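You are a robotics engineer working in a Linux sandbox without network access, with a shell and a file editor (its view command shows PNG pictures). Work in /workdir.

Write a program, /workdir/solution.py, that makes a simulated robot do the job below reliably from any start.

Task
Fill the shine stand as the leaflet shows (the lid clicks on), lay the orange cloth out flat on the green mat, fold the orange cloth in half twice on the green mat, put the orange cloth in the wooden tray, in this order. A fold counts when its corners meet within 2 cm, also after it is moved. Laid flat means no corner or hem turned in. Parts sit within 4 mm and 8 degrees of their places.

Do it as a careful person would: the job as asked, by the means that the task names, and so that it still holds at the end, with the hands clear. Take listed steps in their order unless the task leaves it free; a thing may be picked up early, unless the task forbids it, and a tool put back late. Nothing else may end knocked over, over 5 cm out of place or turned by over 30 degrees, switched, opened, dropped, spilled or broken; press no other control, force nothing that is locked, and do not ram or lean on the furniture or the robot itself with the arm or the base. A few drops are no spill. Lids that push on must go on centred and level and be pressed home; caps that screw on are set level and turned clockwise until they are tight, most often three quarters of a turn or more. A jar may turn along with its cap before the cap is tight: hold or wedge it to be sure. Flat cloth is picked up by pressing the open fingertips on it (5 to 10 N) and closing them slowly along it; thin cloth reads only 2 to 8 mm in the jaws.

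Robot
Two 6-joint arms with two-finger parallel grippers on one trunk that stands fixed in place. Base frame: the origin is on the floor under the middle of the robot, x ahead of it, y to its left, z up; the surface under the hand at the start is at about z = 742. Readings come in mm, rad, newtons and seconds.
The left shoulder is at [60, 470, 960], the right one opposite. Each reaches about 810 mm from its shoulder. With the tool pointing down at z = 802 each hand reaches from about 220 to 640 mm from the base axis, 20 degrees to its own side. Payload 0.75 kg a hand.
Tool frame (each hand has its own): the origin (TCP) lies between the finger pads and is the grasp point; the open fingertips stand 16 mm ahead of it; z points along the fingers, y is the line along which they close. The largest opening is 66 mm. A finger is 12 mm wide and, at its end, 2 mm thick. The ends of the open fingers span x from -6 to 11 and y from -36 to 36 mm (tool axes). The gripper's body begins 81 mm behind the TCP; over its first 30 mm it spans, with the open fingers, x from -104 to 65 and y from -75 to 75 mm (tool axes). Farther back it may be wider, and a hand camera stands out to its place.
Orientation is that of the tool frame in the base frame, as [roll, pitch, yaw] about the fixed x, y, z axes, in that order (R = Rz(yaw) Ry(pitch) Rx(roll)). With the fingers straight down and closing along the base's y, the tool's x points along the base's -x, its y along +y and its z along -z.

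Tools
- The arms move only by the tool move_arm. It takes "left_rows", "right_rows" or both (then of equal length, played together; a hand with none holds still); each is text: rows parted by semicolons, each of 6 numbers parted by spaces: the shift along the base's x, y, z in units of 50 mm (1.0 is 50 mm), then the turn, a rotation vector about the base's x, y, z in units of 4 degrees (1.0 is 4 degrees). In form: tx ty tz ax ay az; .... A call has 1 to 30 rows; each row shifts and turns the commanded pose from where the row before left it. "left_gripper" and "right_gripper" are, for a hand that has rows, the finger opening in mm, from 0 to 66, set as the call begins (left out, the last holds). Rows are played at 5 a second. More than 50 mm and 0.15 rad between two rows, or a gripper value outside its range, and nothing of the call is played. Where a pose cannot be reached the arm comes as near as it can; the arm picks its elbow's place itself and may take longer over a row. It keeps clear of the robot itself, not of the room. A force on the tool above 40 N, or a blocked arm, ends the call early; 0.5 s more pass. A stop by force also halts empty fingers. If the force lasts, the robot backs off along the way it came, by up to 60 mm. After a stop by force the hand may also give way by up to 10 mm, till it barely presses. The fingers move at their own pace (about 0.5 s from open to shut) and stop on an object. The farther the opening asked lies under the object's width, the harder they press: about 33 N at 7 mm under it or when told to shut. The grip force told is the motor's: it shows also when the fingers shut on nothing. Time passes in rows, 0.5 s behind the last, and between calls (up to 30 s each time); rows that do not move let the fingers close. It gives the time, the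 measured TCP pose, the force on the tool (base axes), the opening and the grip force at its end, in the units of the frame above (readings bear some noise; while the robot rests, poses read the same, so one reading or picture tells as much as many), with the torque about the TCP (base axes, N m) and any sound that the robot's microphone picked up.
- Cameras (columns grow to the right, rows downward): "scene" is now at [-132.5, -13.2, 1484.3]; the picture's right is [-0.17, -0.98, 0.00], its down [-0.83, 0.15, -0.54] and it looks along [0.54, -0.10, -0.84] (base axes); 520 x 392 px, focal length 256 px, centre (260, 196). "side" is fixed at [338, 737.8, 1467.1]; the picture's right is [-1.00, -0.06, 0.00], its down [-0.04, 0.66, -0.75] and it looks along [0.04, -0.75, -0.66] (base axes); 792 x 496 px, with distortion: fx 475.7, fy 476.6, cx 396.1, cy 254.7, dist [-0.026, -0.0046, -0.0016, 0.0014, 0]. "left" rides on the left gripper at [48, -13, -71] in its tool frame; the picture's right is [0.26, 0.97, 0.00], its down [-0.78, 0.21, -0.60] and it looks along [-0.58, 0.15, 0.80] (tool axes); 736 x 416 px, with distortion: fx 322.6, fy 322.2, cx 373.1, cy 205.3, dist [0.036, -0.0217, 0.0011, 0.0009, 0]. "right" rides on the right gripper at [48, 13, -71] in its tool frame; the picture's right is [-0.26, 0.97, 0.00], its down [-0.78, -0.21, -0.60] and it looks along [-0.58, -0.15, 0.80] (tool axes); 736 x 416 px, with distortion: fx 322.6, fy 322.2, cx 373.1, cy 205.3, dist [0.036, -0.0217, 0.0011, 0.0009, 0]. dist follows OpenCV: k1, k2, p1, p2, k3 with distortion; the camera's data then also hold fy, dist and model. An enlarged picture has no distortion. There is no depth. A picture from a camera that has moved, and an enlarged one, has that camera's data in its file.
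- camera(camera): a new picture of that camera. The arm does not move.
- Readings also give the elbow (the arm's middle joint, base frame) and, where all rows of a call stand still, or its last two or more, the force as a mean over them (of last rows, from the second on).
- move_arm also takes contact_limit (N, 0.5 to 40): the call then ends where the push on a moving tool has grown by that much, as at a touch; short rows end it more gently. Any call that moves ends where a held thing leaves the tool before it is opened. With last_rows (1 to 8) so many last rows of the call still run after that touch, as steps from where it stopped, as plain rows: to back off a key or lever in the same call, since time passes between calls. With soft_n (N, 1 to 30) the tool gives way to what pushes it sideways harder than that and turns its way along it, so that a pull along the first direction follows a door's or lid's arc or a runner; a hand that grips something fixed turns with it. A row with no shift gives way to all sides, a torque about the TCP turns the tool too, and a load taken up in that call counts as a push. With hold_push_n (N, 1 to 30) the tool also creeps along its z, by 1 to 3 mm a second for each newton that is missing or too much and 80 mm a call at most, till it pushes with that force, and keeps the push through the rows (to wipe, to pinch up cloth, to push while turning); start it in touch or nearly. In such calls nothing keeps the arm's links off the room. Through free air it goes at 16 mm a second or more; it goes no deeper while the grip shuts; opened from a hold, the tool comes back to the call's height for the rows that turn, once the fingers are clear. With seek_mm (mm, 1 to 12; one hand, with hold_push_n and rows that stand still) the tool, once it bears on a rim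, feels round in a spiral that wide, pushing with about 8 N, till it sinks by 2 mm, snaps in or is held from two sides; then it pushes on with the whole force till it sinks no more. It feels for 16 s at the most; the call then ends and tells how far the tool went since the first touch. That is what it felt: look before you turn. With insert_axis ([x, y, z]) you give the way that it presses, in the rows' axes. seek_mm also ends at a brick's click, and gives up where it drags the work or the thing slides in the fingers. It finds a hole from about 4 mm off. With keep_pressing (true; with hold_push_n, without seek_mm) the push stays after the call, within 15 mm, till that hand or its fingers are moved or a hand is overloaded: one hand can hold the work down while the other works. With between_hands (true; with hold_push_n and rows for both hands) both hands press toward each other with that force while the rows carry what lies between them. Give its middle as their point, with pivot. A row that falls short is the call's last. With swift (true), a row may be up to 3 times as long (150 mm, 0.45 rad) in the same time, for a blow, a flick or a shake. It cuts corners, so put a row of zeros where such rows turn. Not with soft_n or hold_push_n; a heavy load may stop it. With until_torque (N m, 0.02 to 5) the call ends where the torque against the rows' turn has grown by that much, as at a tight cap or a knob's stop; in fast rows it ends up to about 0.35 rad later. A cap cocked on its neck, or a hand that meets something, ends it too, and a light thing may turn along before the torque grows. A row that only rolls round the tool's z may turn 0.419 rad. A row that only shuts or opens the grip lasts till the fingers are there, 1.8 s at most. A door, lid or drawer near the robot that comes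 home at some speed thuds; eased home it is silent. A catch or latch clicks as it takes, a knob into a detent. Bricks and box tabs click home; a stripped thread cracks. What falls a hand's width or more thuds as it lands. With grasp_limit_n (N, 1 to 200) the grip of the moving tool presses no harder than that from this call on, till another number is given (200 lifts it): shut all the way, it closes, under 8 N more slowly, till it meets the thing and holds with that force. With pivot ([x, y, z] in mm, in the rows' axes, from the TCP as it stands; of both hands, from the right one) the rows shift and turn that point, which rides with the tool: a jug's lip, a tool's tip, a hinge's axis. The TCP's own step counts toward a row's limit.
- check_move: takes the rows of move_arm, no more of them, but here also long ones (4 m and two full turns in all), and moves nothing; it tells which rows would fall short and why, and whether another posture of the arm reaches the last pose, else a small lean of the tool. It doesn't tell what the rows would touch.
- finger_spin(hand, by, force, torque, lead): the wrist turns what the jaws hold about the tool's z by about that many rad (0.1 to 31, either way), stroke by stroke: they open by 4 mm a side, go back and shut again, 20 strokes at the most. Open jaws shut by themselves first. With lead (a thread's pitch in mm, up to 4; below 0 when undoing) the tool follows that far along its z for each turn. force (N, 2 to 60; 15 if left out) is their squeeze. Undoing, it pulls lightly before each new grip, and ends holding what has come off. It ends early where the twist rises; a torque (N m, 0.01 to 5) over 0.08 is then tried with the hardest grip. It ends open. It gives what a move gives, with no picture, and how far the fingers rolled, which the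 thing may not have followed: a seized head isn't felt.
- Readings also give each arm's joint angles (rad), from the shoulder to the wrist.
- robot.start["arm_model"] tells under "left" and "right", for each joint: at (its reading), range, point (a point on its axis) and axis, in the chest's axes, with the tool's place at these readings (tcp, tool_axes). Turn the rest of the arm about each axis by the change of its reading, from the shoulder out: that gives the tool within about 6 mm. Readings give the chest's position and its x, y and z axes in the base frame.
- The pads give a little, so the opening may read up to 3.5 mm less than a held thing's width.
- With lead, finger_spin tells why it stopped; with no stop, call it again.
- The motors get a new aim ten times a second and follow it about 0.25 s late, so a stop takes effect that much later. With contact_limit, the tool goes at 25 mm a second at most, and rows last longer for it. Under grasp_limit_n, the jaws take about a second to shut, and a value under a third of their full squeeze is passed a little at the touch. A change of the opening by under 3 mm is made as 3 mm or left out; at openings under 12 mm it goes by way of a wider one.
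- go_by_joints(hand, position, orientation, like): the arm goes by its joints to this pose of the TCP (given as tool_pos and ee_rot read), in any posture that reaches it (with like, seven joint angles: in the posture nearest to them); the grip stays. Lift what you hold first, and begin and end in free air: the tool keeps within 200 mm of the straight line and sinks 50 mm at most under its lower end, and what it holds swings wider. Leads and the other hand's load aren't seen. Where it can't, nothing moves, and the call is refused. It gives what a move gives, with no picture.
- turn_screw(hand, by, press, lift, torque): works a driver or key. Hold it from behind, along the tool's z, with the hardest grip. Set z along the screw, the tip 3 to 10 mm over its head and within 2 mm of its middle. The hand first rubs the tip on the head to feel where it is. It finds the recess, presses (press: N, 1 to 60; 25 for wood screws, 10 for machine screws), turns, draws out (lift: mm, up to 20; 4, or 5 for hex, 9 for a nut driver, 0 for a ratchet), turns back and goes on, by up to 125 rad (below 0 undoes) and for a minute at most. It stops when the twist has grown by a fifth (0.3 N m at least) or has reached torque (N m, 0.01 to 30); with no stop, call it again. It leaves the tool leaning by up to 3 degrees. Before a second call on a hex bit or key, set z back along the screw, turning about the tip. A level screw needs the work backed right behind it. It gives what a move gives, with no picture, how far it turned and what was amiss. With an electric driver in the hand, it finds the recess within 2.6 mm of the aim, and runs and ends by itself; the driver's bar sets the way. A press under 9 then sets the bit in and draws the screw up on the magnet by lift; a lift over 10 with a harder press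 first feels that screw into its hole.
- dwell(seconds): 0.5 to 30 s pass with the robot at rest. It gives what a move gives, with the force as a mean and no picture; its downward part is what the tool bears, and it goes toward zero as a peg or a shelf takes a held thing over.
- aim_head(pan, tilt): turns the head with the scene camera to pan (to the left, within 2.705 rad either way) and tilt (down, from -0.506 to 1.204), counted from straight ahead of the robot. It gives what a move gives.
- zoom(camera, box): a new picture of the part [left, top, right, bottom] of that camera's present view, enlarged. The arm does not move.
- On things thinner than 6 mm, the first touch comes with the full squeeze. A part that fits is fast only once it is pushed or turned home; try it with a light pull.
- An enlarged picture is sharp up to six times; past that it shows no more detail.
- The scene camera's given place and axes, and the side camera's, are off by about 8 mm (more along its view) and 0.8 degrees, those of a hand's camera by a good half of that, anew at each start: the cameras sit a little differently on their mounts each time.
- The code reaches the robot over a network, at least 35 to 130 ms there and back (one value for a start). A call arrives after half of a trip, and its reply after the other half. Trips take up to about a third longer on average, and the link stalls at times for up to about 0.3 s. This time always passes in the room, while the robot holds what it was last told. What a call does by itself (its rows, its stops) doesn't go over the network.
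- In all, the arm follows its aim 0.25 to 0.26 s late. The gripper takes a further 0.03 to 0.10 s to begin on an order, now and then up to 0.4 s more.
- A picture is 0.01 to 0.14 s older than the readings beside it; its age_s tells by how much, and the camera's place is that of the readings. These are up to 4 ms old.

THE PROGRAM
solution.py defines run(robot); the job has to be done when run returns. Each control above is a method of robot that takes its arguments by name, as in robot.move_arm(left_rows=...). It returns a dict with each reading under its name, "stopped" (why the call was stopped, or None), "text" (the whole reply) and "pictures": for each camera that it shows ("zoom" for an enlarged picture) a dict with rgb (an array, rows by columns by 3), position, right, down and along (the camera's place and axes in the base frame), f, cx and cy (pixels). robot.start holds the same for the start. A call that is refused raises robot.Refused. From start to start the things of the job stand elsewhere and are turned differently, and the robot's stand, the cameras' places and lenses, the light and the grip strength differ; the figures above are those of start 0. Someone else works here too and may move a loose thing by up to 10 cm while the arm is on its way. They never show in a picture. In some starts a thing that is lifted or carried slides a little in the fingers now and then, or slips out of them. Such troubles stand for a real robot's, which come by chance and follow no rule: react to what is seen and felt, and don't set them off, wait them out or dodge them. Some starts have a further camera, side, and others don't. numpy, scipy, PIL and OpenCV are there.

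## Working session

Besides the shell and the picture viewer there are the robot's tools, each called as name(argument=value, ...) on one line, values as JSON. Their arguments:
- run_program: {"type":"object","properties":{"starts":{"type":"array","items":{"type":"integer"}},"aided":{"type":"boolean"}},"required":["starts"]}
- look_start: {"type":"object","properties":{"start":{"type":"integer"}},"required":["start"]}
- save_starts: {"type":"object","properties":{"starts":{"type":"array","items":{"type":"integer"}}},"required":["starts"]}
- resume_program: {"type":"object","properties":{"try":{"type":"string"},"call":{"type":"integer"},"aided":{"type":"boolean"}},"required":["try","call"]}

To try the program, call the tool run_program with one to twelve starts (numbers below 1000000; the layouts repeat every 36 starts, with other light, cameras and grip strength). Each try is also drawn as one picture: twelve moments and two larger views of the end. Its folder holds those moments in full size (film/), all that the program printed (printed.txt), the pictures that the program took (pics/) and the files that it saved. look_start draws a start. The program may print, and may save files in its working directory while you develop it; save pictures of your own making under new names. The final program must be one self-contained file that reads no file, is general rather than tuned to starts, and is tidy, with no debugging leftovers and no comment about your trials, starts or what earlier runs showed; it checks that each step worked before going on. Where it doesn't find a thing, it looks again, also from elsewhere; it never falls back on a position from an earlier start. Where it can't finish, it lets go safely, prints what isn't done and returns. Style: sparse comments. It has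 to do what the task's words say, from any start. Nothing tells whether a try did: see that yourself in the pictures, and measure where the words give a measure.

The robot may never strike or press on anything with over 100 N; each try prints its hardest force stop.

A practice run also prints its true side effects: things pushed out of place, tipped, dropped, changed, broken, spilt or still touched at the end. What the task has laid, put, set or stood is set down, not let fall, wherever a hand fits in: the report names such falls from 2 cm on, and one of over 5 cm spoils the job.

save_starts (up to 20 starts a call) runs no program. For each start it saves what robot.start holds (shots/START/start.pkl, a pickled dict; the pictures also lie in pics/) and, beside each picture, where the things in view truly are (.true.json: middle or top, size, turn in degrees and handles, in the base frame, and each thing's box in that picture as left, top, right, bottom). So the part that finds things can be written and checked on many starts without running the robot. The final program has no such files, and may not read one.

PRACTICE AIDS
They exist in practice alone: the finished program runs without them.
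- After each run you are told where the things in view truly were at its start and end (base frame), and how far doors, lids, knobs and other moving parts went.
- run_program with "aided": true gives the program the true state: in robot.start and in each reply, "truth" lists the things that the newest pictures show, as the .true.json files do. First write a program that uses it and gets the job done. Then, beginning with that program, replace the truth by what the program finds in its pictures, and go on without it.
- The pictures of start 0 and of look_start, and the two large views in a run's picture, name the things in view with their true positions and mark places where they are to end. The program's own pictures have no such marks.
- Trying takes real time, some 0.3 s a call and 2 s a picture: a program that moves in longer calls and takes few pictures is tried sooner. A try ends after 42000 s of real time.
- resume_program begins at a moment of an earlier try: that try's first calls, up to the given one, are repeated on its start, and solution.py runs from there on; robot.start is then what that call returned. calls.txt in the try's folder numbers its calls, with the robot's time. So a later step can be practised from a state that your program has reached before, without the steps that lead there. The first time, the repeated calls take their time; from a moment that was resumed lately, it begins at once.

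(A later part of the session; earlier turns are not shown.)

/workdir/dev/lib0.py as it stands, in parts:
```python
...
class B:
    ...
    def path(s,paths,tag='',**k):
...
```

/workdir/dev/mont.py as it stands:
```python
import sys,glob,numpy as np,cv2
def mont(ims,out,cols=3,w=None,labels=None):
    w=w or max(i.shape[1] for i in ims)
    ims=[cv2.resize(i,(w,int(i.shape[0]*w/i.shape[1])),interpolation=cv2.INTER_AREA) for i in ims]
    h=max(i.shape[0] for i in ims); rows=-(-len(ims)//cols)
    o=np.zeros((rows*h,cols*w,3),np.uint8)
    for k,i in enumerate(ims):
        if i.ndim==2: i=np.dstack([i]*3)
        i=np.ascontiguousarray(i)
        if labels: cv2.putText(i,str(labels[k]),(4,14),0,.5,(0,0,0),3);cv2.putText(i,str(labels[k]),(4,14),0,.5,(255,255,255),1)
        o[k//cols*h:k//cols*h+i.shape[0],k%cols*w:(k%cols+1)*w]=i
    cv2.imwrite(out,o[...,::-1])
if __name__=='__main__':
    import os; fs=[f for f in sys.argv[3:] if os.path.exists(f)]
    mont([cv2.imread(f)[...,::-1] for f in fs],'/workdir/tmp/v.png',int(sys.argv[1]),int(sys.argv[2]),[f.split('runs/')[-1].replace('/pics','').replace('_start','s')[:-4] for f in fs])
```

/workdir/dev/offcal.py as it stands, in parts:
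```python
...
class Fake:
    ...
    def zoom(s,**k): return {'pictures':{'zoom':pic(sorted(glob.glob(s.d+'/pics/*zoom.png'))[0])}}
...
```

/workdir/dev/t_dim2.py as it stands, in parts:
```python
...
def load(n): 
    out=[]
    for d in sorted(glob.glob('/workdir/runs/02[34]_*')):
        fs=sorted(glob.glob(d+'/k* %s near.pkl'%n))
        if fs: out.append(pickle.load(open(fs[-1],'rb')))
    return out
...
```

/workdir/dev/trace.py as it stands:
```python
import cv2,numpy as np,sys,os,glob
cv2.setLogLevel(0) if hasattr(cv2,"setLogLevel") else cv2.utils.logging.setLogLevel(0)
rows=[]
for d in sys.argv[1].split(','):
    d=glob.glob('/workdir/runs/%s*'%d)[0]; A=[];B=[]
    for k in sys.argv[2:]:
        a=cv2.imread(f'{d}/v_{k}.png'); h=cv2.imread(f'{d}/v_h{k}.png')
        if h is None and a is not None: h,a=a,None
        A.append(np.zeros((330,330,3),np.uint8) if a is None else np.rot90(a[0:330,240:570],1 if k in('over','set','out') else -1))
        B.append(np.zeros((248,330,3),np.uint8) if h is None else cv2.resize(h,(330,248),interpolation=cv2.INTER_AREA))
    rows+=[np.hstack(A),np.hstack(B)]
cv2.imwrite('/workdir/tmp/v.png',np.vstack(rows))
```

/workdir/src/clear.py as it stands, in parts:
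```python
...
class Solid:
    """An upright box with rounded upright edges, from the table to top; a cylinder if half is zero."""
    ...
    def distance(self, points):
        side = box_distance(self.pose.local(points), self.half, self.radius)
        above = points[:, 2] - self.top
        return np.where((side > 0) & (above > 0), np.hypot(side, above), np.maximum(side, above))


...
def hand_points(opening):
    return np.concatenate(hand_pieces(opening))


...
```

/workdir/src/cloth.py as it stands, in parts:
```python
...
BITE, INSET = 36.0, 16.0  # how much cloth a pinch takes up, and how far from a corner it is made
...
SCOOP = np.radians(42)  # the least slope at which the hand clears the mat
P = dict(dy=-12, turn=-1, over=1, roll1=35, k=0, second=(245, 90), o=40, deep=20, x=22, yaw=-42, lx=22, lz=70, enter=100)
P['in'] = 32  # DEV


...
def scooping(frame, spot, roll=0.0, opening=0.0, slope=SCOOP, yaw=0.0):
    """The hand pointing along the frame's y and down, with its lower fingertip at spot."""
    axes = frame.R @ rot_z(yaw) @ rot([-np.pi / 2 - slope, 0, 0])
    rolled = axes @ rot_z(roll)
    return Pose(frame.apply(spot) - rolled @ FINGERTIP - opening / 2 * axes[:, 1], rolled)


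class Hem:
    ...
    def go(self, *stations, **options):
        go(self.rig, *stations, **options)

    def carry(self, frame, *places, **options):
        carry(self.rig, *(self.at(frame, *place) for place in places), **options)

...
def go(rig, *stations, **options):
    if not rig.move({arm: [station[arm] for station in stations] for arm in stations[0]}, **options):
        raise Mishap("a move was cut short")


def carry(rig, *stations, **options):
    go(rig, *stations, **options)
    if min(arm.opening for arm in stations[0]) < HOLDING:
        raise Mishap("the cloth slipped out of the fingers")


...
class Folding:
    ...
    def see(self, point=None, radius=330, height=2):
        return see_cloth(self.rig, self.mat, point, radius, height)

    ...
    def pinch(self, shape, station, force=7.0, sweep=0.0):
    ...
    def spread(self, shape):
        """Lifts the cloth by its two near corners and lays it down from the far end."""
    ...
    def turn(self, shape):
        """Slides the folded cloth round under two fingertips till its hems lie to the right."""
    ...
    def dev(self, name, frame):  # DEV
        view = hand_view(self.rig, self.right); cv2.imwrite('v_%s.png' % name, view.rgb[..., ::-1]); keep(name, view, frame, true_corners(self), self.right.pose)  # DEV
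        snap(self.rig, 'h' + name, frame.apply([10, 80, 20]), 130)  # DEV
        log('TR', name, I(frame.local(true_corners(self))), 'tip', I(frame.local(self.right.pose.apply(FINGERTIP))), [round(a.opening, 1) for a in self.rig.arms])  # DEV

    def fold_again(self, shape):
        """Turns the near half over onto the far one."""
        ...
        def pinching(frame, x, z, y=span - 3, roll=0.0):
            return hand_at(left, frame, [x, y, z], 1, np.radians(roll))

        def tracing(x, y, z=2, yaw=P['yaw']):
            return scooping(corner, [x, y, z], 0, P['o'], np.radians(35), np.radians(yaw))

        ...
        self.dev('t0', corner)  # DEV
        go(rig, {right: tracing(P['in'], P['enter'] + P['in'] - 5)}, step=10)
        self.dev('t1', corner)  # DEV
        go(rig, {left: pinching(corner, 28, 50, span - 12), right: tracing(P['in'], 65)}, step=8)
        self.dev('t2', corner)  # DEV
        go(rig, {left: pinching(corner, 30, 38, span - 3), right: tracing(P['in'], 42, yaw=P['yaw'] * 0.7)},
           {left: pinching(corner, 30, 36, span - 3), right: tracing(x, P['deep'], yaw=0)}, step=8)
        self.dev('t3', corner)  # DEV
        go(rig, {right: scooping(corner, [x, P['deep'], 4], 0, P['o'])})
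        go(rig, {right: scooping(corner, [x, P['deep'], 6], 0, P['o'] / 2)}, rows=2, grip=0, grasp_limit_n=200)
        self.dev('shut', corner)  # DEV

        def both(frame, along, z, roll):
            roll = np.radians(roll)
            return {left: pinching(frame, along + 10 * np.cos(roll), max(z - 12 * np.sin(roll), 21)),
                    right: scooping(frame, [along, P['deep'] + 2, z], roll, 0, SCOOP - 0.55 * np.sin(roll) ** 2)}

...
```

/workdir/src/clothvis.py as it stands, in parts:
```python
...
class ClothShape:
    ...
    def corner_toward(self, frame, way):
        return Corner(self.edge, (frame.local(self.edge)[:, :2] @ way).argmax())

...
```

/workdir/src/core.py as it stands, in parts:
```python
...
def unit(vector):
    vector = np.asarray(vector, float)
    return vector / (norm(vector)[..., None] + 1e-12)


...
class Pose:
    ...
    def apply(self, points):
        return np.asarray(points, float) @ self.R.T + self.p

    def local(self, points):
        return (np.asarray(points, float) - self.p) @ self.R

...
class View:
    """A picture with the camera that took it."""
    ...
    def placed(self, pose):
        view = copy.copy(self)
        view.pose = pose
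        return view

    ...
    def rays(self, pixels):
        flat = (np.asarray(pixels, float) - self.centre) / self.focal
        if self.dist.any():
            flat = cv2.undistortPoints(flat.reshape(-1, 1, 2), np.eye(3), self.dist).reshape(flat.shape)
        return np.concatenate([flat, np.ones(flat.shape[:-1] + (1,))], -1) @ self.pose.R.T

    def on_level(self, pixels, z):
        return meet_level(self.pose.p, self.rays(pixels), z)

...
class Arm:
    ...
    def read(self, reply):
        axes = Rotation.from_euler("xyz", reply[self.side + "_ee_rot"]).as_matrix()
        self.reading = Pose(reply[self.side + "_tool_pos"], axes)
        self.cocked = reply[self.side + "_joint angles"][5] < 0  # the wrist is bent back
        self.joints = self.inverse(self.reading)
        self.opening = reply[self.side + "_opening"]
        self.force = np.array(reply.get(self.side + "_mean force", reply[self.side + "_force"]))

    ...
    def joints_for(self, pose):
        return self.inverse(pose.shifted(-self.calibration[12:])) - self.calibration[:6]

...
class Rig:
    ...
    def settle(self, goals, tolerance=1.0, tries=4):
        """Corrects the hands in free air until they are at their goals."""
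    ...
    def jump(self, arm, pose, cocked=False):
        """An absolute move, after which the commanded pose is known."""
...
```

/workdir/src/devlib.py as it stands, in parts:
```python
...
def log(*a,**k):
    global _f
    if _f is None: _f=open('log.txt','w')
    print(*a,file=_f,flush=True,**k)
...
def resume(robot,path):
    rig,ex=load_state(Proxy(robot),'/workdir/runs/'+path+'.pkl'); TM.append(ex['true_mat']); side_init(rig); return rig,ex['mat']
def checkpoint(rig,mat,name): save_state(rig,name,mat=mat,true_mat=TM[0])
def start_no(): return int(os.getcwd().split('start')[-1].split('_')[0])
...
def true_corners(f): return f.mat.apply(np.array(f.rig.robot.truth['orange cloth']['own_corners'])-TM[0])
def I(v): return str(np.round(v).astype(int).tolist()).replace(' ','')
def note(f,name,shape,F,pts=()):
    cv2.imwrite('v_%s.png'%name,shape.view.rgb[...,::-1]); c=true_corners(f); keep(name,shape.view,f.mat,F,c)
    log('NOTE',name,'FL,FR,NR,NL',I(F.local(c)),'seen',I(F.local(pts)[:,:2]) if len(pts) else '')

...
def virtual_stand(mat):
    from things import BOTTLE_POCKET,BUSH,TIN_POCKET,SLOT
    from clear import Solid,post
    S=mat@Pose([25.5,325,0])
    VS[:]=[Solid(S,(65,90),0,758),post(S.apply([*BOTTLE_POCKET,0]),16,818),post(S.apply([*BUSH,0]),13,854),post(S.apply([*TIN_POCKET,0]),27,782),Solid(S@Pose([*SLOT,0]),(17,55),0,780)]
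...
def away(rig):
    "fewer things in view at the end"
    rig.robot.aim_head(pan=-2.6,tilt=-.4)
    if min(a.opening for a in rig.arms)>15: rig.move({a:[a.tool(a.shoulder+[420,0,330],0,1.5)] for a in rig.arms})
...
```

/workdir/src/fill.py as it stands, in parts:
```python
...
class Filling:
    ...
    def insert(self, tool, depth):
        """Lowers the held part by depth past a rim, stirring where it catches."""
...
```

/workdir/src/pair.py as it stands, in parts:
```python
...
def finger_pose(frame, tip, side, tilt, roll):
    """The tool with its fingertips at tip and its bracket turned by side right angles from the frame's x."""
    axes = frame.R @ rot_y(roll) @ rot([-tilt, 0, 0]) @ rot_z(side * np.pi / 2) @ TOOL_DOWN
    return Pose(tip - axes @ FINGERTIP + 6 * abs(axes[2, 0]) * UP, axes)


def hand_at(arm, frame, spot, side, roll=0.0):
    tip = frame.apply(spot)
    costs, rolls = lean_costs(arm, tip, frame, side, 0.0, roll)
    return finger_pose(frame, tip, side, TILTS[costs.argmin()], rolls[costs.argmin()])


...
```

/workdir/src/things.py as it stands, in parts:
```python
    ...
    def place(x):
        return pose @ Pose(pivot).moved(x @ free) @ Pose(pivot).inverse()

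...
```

resume_program(try="047_start2", call=55, aided=true)

```text
start 2: the program ran to its end; ended at 137 s after 34 calls; force stops 1, the hardest at 40 N; side effects: sh cloth is still touched; picture: runs/050_start2/film.png
truly, at the start (base frame, mm): small wax tin middle [346.0, 220.0, 754.0], turned -91.0 degrees; white lotion bottle middle [277.0, 337.0, 775.0], turned 16.0 degrees; red shine brush middle [412.0, 205.0, 755.0], turned -93.0 degrees; dauber middle [405.0, 330.0, 797.0], turned -90.0 degrees; blue tin lid middle [487.0, 374.0, 745.0], turned 3.0 degrees; orange cloth middle [465.0, -57.0, 753.0], its own corners [[538.0, 55.0, 744.0], [622.0, -76.0, 743.0], [438.0, -206.0, 743.0], [276.0, 5.0, 743.0]], 52% lying open; green mat top [495.0, -100.0, 742.0], turned -90.0 degrees; wooden tray top [465.0, -450.0, 745.0], turned -90.0 degrees; steel shank middle [355.0, 450.0, 762.0], turned 0.0 degrees; cork filler middle [460.0, 450.0, 762.0], turned 0.0 degrees
truly, at the end (base frame, mm): small wax tin middle [346.0, 220.0, 754.0], turned -91.0 degrees; white lotion bottle middle [277.0, 337.0, 775.0], turned 16.0 degrees; red shine brush middle [412.0, 205.0, 755.0], turned -93.0 degrees; dauber middle [405.0, 330.0, 797.0], turned -90.0 degrees; blue tin lid middle [487.0, 374.0, 745.0], turned 3.0 degrees; orange cloth middle [499.0, -34.0, 757.0], its own corners [[348.0, -118.0, 743.0], [645.0, -98.0, 743.0], [653.0, -92.0, 744.0], [356.0, -116.0, 745.0]], 45% lying open; green mat top [495.0, -100.0, 742.0], turned -90.0 degrees; wooden tray top [465.0, -450.0, 745.0], turned -90.0 degrees; wooden tray middle [465.0, -450.0, 753.0], turned -90.0 degrees; leaflet middle [831.0, 47.0, 873.0], turned -89.0 degrees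; steel shank middle [355.0, 450.0, 762.0], turned 0.0 degrees
```

```bash
cd /workdir && cat runs/050*/log.txt; python3 dev/trace.py 050 t0 t1 t2 t3 shut tow
```

```text
still 1346 0
state turn at call 14
TR pre xy 10 3d 10 [[9, -1, 1], [8, 2, 2]]
still 1378 7
lift 25 l -0.0 -1.5 -0.2 F0 -2 -2 o4.8
TEXT close 26 gap 19 body -18 stand 128
TEXT close 27 gap 23 body -13 stand 128
TEXT close 28 gap 23 body -13 stand 128
TR t0 [[-21,1,1],[277,14,1],[285,20,2],[-13,3,3]] tip [-10,90,20] [4.8, 39.1]
TEXT close 31 gap 0 body -6 stand 114
STOPPED 32 stopped in row 3 (right hand): the force on the tool passed its limit at 40 N (the readings are from after the stop); the commanded pose is now the measured one
TROUBLE a move was cut short
```

View /workdir/tmp/v.png

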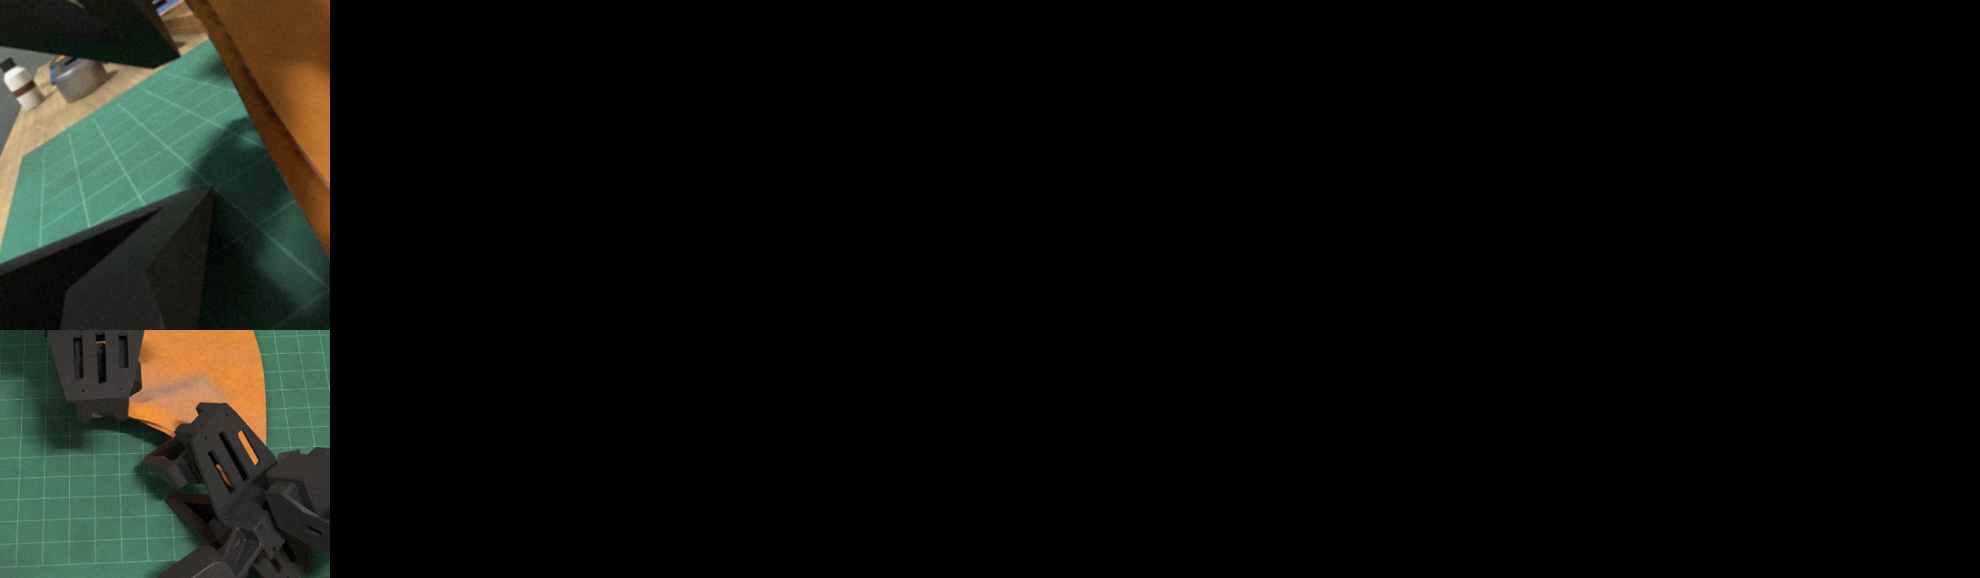

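```bash
cd /workdir && python3 dev/mont.py 2 900 runs/050_start2/v_t0.png runs/050_start2/v_ht0.png; ls runs/050_start2 runs/050_start2/film
```

```text
runs/050_start2:
calls.txt
film
film.png
k01 t0.pkl
log.txt
pics
printed.txt
solution.py
turn.pkl
v_ht0.png
v_t0.png

runs/050_start2/film:
00_92s.png
01_97s.png
02_97s.png
03_102s.png
04_107s.png
05_116s.png
06_116s.png
07_122s.png
08_129s.png
09_137s.png
10_137s.png
11_137s.png
```

View /workdir/tmp/v.png

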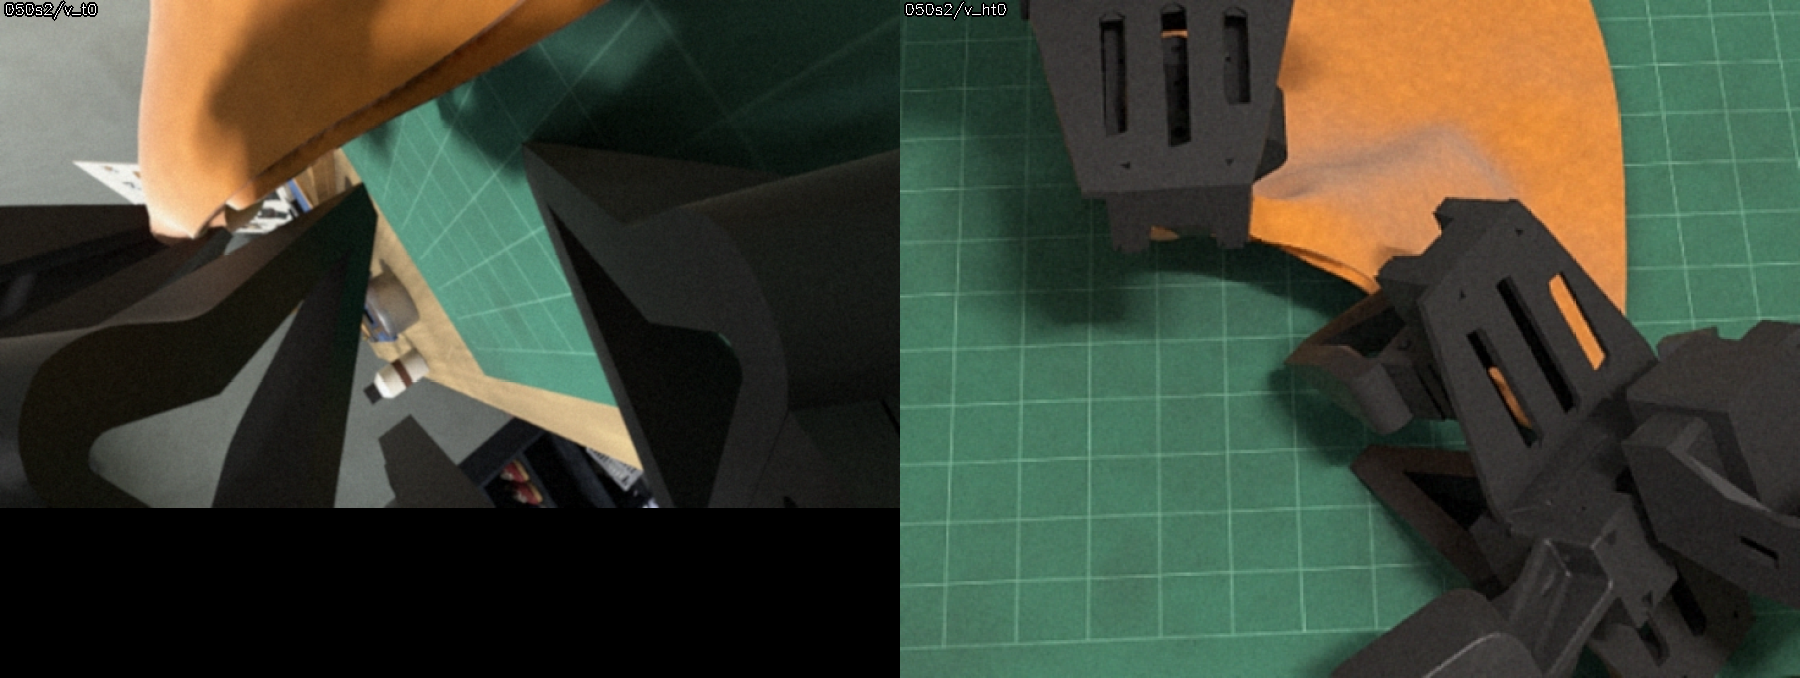

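```bash
cd /workdir && cat > tmp/e.py <<'E'
import sys,pickle; sys.path.insert(0,'/workdir/src')
from cloth import *
view,F,c,pose=pickle.load(open('/workdir/runs/050_start2/k01 t0.pkl','rb'))
k=736/900
px=np.array([[235,232],[290,180],[340,147],[400,113],[460,80],[520,50],[580,20],[605,2]])*k
o=F.local(view.pose.p); r=view.rays(px)@F.R
print(o)
for a,b in (((18,128),(-21,0)),((22,110),(-21,20))):
    a,b=np.array(a),np.array(b); n=np.array([-(b-a)[1],(b-a)[0]])
    t=((a-o[:2])@n)/(r[:,:2]@n); print((o+r*t[:,None]).round())
print(F.local(view.on_level(np.array([[470,110],[440,130],[520,160],[700,140],[850,100]])*k,742)).round())
E
python3 tmp/e.py
```

```text
[-32.1   2.   58.7]
[[ 25. 150.  71.]
 [  6.  87.  52.]
 [  2.  74.  41.]
 [ -0.  68.  30.]
 [ -2.  62.  19.]
 [ -3.  60.   6.]
 [ -4.  57.  -7.]
 [ -5.  52.  -8.]]
[[ -42.  -25.   56.]
 [ -64.  -70.   65.]
 [-139. -227.  113.]
 [ 174.  427. -127.]
 [  26.  119.  -18.]
 [  11.   87.  -18.]
 [   1.   67.  -19.]
 [ -10.   43.    4.]]
[[  5.  95.   0.]
 [ 12. 117.   0.]
 [-15.  89.   0.]
 [-34.  47.   0.]
 [-39.  30.   0.]]
```

```bash
cd /workdir && ls runs/050_start2/pics && cat > tmp/e.py <<'E'
import sys,pickle,json,glob; sys.path.insert(0,'/workdir/src')
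from cloth import *
view,F,c,pose=pickle.load(open('/workdir/runs/050_start2/k01 t0.pkl','rb'))
rig,ex=pickle.load(open('/workdir/runs/050_start2/turn.pkl','rb'))
j=sorted(glob.glob('/workdir/runs/050_start2/pics/*zoom.json'))[-1]; d=json.load(open(j)); d['rgb']=cv2.imread('/workdir/runs/050_start2/v_ht0.png'); print(d['rgb'].shape, list(d))
H=View(d).placed(rig.head.pose)
k=736/900
px=np.array([[235,232],[290,180],[340,147],[400,113],[460,80],[520,50],[580,20],[605,2]])*k
px=np.stack([np.interp(np.linspace(0,7,200),range(8),v) for v in px.T],-1)
o=view.pose.p; r=unit(view.rays(px))
for h in (np.array([[1255,240],[1280,250],[1310,264],[1340,279],[1372,297]])-[900,0])*H.size[0]/900:
    u=unit(H.rays(h)); n=unit(np.cross(r,u)); i=np.abs(n@(H.pose.p-o)).argmin()
    t=np.linalg.lstsq(np.c_[r[i],-u],H.pose.p-o,rcond=None)[0]; print(i,F.local(o+r[i]*t[0]))
E
python3 tmp/e.py
```

```text
072_zoom.json
072_zoom.png
073_side.json
073_side.png
074_zoom.json
074_zoom.png
081_zoom.json
081_zoom.png
089_zoom.json
089_zoom.png
098_zoom.json
098_zoom.png
108_right.json
108_right.png
109_zoom.json
109_zoom.png
(392, 520, 3) ['position', 'right', 'down', 'along', 'f', 'cx', 'cy', 'age_s', 'rgb']
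0 [  9.1 109.5  67.9]
0 [  6.5 102.5  67.3]
0 [ 3.2 94.  66.6]
0 [-0.1 85.5 65.8]
12 [-1.7 76.5 59.9]
```

```bash
cd /workdir && cat > dev/chk.py <<'E'
import sys,pickle; sys.path.insert(0,'/workdir/src')
from cloth import *
from scipy.spatial import cKDTree
np.set_printoptions(precision=2)
rig,ex=pickle.load(open('/workdir/runs/047_start2/turn.pkl','rb')); L,R=rig.arms
B=Solid(Pose([-120,0,0]),(300,700),0,870)
R.cocked=True
for y0 in (-120,-163):
  C=Pose([360,y0,MAT_Z]); l=hand_at(L,C,[42,137,55],1).apply(hand_points(5))
  for x,y,z,yaw,sl in ((-6,40,60,-65,45),(-6,40,3,-65,45),(22,53,3,-65,38),(48,65,2,-65,35),(38,32,2,-60,35),(24,21,2,0,35)):
    p=scooping(C,[x,y,z],0,60,np.radians(sl),np.radians(yaw)); h=p.apply(hand_points(60)); print(x,y,R.joints_for(p),'base %.0f gap %.0f low %.0f'%(B.distance(h).min(),cKDTree(l).query(h)[0].min(),h[:,2].min()-MAT_Z))
E
python3 dev/chk.py
```

```text
-6 40 [ 1.09  0.45  1.98  1.66 -0.45 -2.72] base 45 gap 4 low 58
-6 40 [ 1.09  0.61  1.97  1.36 -0.47 -2.39] base 18 gap 12 low 1
22 53 [ 1.07  0.67  1.93  1.15 -0.56 -2.2 ] base 20 gap 6 low 1
48 65 [ 1.04  0.72  1.85  1.09 -0.58 -2.18] base 25 gap 3 low -0
38 32 [ 0.99  0.66  2.02  0.77 -0.59 -1.95] base 20 gap 19 low -0
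24 21 [ 0.57  0.69  1.93 -1.37 -0.78 -0.96] base 91 gap 49 low -0
-6 40 [ 1.03  0.37  2.14  1.45 -0.42 -2.53] base 45 gap 9 low 58
-6 40 [ 1.03  0.54  2.13  1.12 -0.47 -2.17] base 18 gap 9 low 1
22 53 [ 1.01  0.61  2.08  0.95 -0.59 -2.02] base 20 gap 3 low 1
48 65 [ 0.98  0.67  2.    0.89 -0.61 -2.01] base 25 gap 2 low -0
38 32 [ 0.92  0.61  2.16  0.59 -0.65 -1.81] base 20 gap 20 low -0
24 21 [ 0.47  0.66  2.02 -1.41 -0.83 -1.03] base 91 gap 51 low -0
```

```bash
cd /workdir && python3 - <<'E'
s=open('src/cloth.py').read()
a=s.index("        def tracing(x, y, z=2")
b=s.index("        go(rig, {right: scooping(corner, [x, P['deep'], 4], 0, P['o'])})")
s=s[:a]+'''        def tracing(x, y, z=2, yaw=P['yaw'], slope=35):
            return scooping(corner, [x, y, z], 0, P['o'], np.radians(slope), np.radians(yaw))

        def lifting(x, y, z, tilt):
            return finger_pose(corner, corner.apply([x, span - y, z]), 1, np.radians(tilt), 0)

        go(rig, {left: pinching(corner, end[0] + 16, 120, span)}, grip=BITE + 4)
        self.pinch(shape, {left: pinching(corner, end[0] + 16, 2.5, span, -5)}, 7, 20 * corner.R[:, 0])
        carry(rig, {left: lifting(P['lx'], P['ly'], P['lz'], P['tilt'])}, step=15)
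        lifted = self.see(near, 120, 3)
        corner = self.place = Pose(lifted.corner_toward(corner, (-0.6, -1)).p, corner.R); note(self, 'up', lifted, corner)
        rig.jump(right, tracing(-10, -40, 170, -42, 45), True)
        go(rig, {right: tracing(-10, 0, 60, slope=45)}, {right: tracing(-10, P['enter'] - 12, 15, slope=45)}, grip=P['o'])
        rig.settle({right: tracing(-6, P['enter'] - 10, 3, slope=45)}, 1.5, 2)
        self.dev('t0', corner)  # DEV
        go(rig, {right: tracing(22, P['enter'] + 3, slope=38)}, {right: tracing(48, P['enter'] + 13)}, step=8)
        self.dev('t1', corner)  # DEV
        go(rig, {left: lifting(36, 8, 42, 10), right: tracing(38, 32, yaw=-60)}, step=8)
        self.dev('t2', corner)  # DEV
        go(rig, {left: lifting(32, 4, 36, 0), right: tracing(x, P['deep'], yaw=0)}, rows=12)
        self.dev('t3', corner)  # DEV
'''+s[b:]
s=s.replace("o=40, deep=20, x=22, yaw=-42, lx=22, lz=70, enter=100)","o=50, deep=20, x=22, yaw=-65, lx=30, ly=18, lz=58, tilt=20, enter=50)").replace("P['in'] = 32  # DEV\n","")
open('src/cloth.py','w').write(s)
E
sed -i "s/l=hand_at(L,C,\[42,137,55\],1)/l=finger_pose(C,C.apply([42,137,58]),1,.35,0)/; s/,0,60,np/,0,50,np/; s/hand_points(60)/hand_points(50)/" dev/chk.py; python3 dev/chk.py | head -6
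cat > solution.py <<'E'
import sys; sys.path.insert(0,'/workdir/src')
from cloth import *
def run(robot):
    try:
        rig,mat=resume(robot,'050_start%d/turn'%start_no()); virtual_stand(mat); f=Folding(rig,mat); s=f.see(np.array([500,-40,742.]),230,3)
        log('TR pre',spread(true_corners(f),1))
        s=f.fold_again(s)
        note(f,'fold2',s,f.place); log('RESULT f2',spread(true_corners(f),2),I(f.place.local(true_corners(f)))); checkpoint(rig,mat,'fold2')
    except Trouble as e: log('TROUBLE',e)
    away(rig)
E
```

```text
-6 40 [ 1.1   0.45  2.    1.63 -0.45 -2.68] base 42 gap 35 low 58
-6 40 [ 1.1   0.61  1.98  1.34 -0.47 -2.36] base 14 gap 41 low 1
22 53 [ 1.08  0.68  1.94  1.13 -0.57 -2.18] base 16 gap 28 low 1
48 65 [ 1.05  0.73  1.86  1.07 -0.58 -2.16] base 21 gap 14 low -0
38 32 [ 0.99  0.67  2.03  0.76 -0.6  -1.93] base 16 gap 49 low -0
24 21 [ 0.57  0.7   1.93 -1.36 -0.78 -0.98] base 91 gap 81 low -0
```

resume_program(try="050_start2", call=14, aided=true)

```text
start 2: the program ran to its end; ended at 25 s after 6 calls; force stops 0; side effects: none; picture: runs/051_start2/film.png
truly, at the start (base frame, mm): small wax tin middle [346.0, 220.0, 754.0], turned -91.0 degrees; white lotion bottle middle [277.0, 337.0, 775.0], turned 16.0 degrees; red shine brush middle [412.0, 205.0, 755.0], turned -93.0 degrees; dauber middle [405.0, 330.0, 797.0], turned -90.0 degrees; blue tin lid middle [487.0, 374.0, 745.0], turned 3.0 degrees; orange cloth middle [465.0, -57.0, 753.0], its own corners [[538.0, 55.0, 744.0], [622.0, -76.0, 743.0], [438.0, -206.0, 743.0], [276.0, 5.0, 743.0]], 52% lying open; green mat top [495.0, -100.0, 742.0], turned -90.0 degrees; wooden tray top [465.0, -450.0, 745.0], turned -90.0 degrees; steel shank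 middle [355.0, 450.0, 762.0], turned 0.0 degrees; cork filler middle [460.0, 450.0, 762.0], turned 0.0 degrees
truly, at the end (base frame, mm): small wax tin middle [346.0, 220.0, 754.0], turned -91.0 degrees; white lotion bottle middle [277.0, 337.0, 775.0], turned 16.0 degrees; red shine brush middle [412.0, 205.0, 755.0], turned -93.0 degrees; dauber middle [405.0, 330.0, 797.0], turned -90.0 degrees; blue tin lid middle [487.0, 374.0, 745.0], turned 3.0 degrees; orange cloth middle [462.0, -70.0, 754.0], its own corners [[535.0, 55.0, 744.0], [622.0, -76.0, 744.0], [447.0, -208.0, 743.0], [291.0, -69.0, 743.0]], 45% lying open; green mat top [495.0, -100.0, 742.0], turned -90.0 degrees; leaflet middle [831.0, 47.0, 873.0], turned -89.0 degrees; wooden tray middle [465.0, -450.0, 753.0], turned -90.0 degrees
```

```bash
cd /workdir && cat runs/051*/log.txt; python3 dev/trace.py 051 t0 t1 t2 t3 shut tow
```

```text
TR pre xy 266 3d 266 [[-261, -47, -1], [-185, -128, 0]]
TEXT 3 left hand out of reach, approached as far as the arm can: row 5 (row 5: joint 2 at its end (1 is at the shoulder); short by 10.0 mm and 0.052 rad)
TROUBLE a move was cut short
```

View /workdir/tmp/v.png

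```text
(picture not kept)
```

```bash
cd /workdir && sed -n '52,76p' runs/050_start2/calls.txt | cut -c1-90
```

```text
52 85.9 s move_arm
53 87.8 s move_arm
54 91.5 s move_arm
55 91.6 s zoom
56 91.6 s camera
57 91.7 s zoom
58 95.4 s move_arm
59 96.5 s move_arm
60 97.5 s move_arm
61 98.5 s move_arm
62 99.4 s move_arm
63 99.5 s zoom
64 100.7 s move_arm
65 101.6 s move_arm
66 107.3 s move_arm
67 109.3 s move_arm
68 112.9 s move_arm
69 112.9 s zoom
70 115.6 s go_by_joints
71 118.9 s move_arm
72 120.1 s move_arm
73 121.1 s move_arm
74 122.0 s move_arm
75 123.0 s move_arm
76 123.1 s zoom
```

resume_program(try="050_start2", call=69, aided=true)

```text
start 2: the program ran to its end; ended at 134 s after 17 calls; force stops 0; side effects: sh cloth is still touched; picture: runs/052_start2/film.png
truly, at the start (base frame, mm): small wax tin middle [346.0, 220.0, 754.0], turned -91.0 degrees; white lotion bottle middle [277.0, 337.0, 775.0], turned 16.0 degrees; red shine brush middle [412.0, 205.0, 755.0], turned -93.0 degrees; dauber middle [405.0, 330.0, 797.0], turned -90.0 degrees; blue tin lid middle [487.0, 374.0, 745.0], turned 3.0 degrees; orange cloth middle [465.0, -57.0, 753.0], its own corners [[538.0, 55.0, 744.0], [622.0, -76.0, 743.0], [438.0, -206.0, 743.0], [276.0, 5.0, 743.0]], 52% lying open; green mat top [495.0, -100.0, 742.0], turned -90.0 degrees; wooden tray top [465.0, -450.0, 745.0], turned -90.0 degrees; steel shank middle [355.0, 450.0, 762.0], turned 0.0 degrees; cork filler middle [460.0, 450.0, 762.0], turned 0.0 degrees
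truly, at the end (base frame, mm): small wax tin middle [346.0, 220.0, 754.0], turned -91.0 degrees; white lotion bottle middle [277.0, 337.0, 775.0], turned 16.0 degrees; red shine brush middle [412.0, 205.0, 755.0], turned -93.0 degrees; dauber middle [405.0, 330.0, 797.0], turned -90.0 degrees; blue tin lid middle [487.0, 374.0, 745.0], turned 3.0 degrees; orange cloth middle [508.0, -31.0, 757.0], its own corners [[351.0, -98.0, 743.0], [650.0, -106.0, 743.0], [658.0, -100.0, 745.0], [360.0, -97.0, 745.0]], 46% lying open; green mat top [495.0, -100.0, 742.0], turned -90.0 degrees; wooden tray top [465.0, -450.0, 745.0], turned -90.0 degrees; wooden tray middle [465.0, -450.0, 753.0], turned -90.0 degrees; leaflet middle [831.0, 47.0, 873.0], turned -89.0 degrees; steel shank middle [355.0, 450.0, 762.0], turned 0.0 degrees; cork filler middle [460.0, 450.0, 762.0], turned 0.0 degrees
```

```bash
cd /workdir && cat runs/052*/log.txt; python3 dev/trace.py 052 t0 t1 t2 t3 shut tow
```

```text
TR pre xy 10 3d 10 [[9, -1, 1], [8, 2, 2]]
still 1397 0
lift 11 l 4.0 -0.3 3.1 F0 -2 -3 o9.8
NOTE up FL,FR,NR,NL [[3,0,1],[300,-15,1],[309,-9,2],[11,1,3]] seen 
TEXT 15 right hand out of reach, approached as far as the arm can: row 3 (row 3: joint 6 at its end (1 is at the shoulder); short by 27.0 mm and 0.07 rad)
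TROUBLE a move was cut short
```

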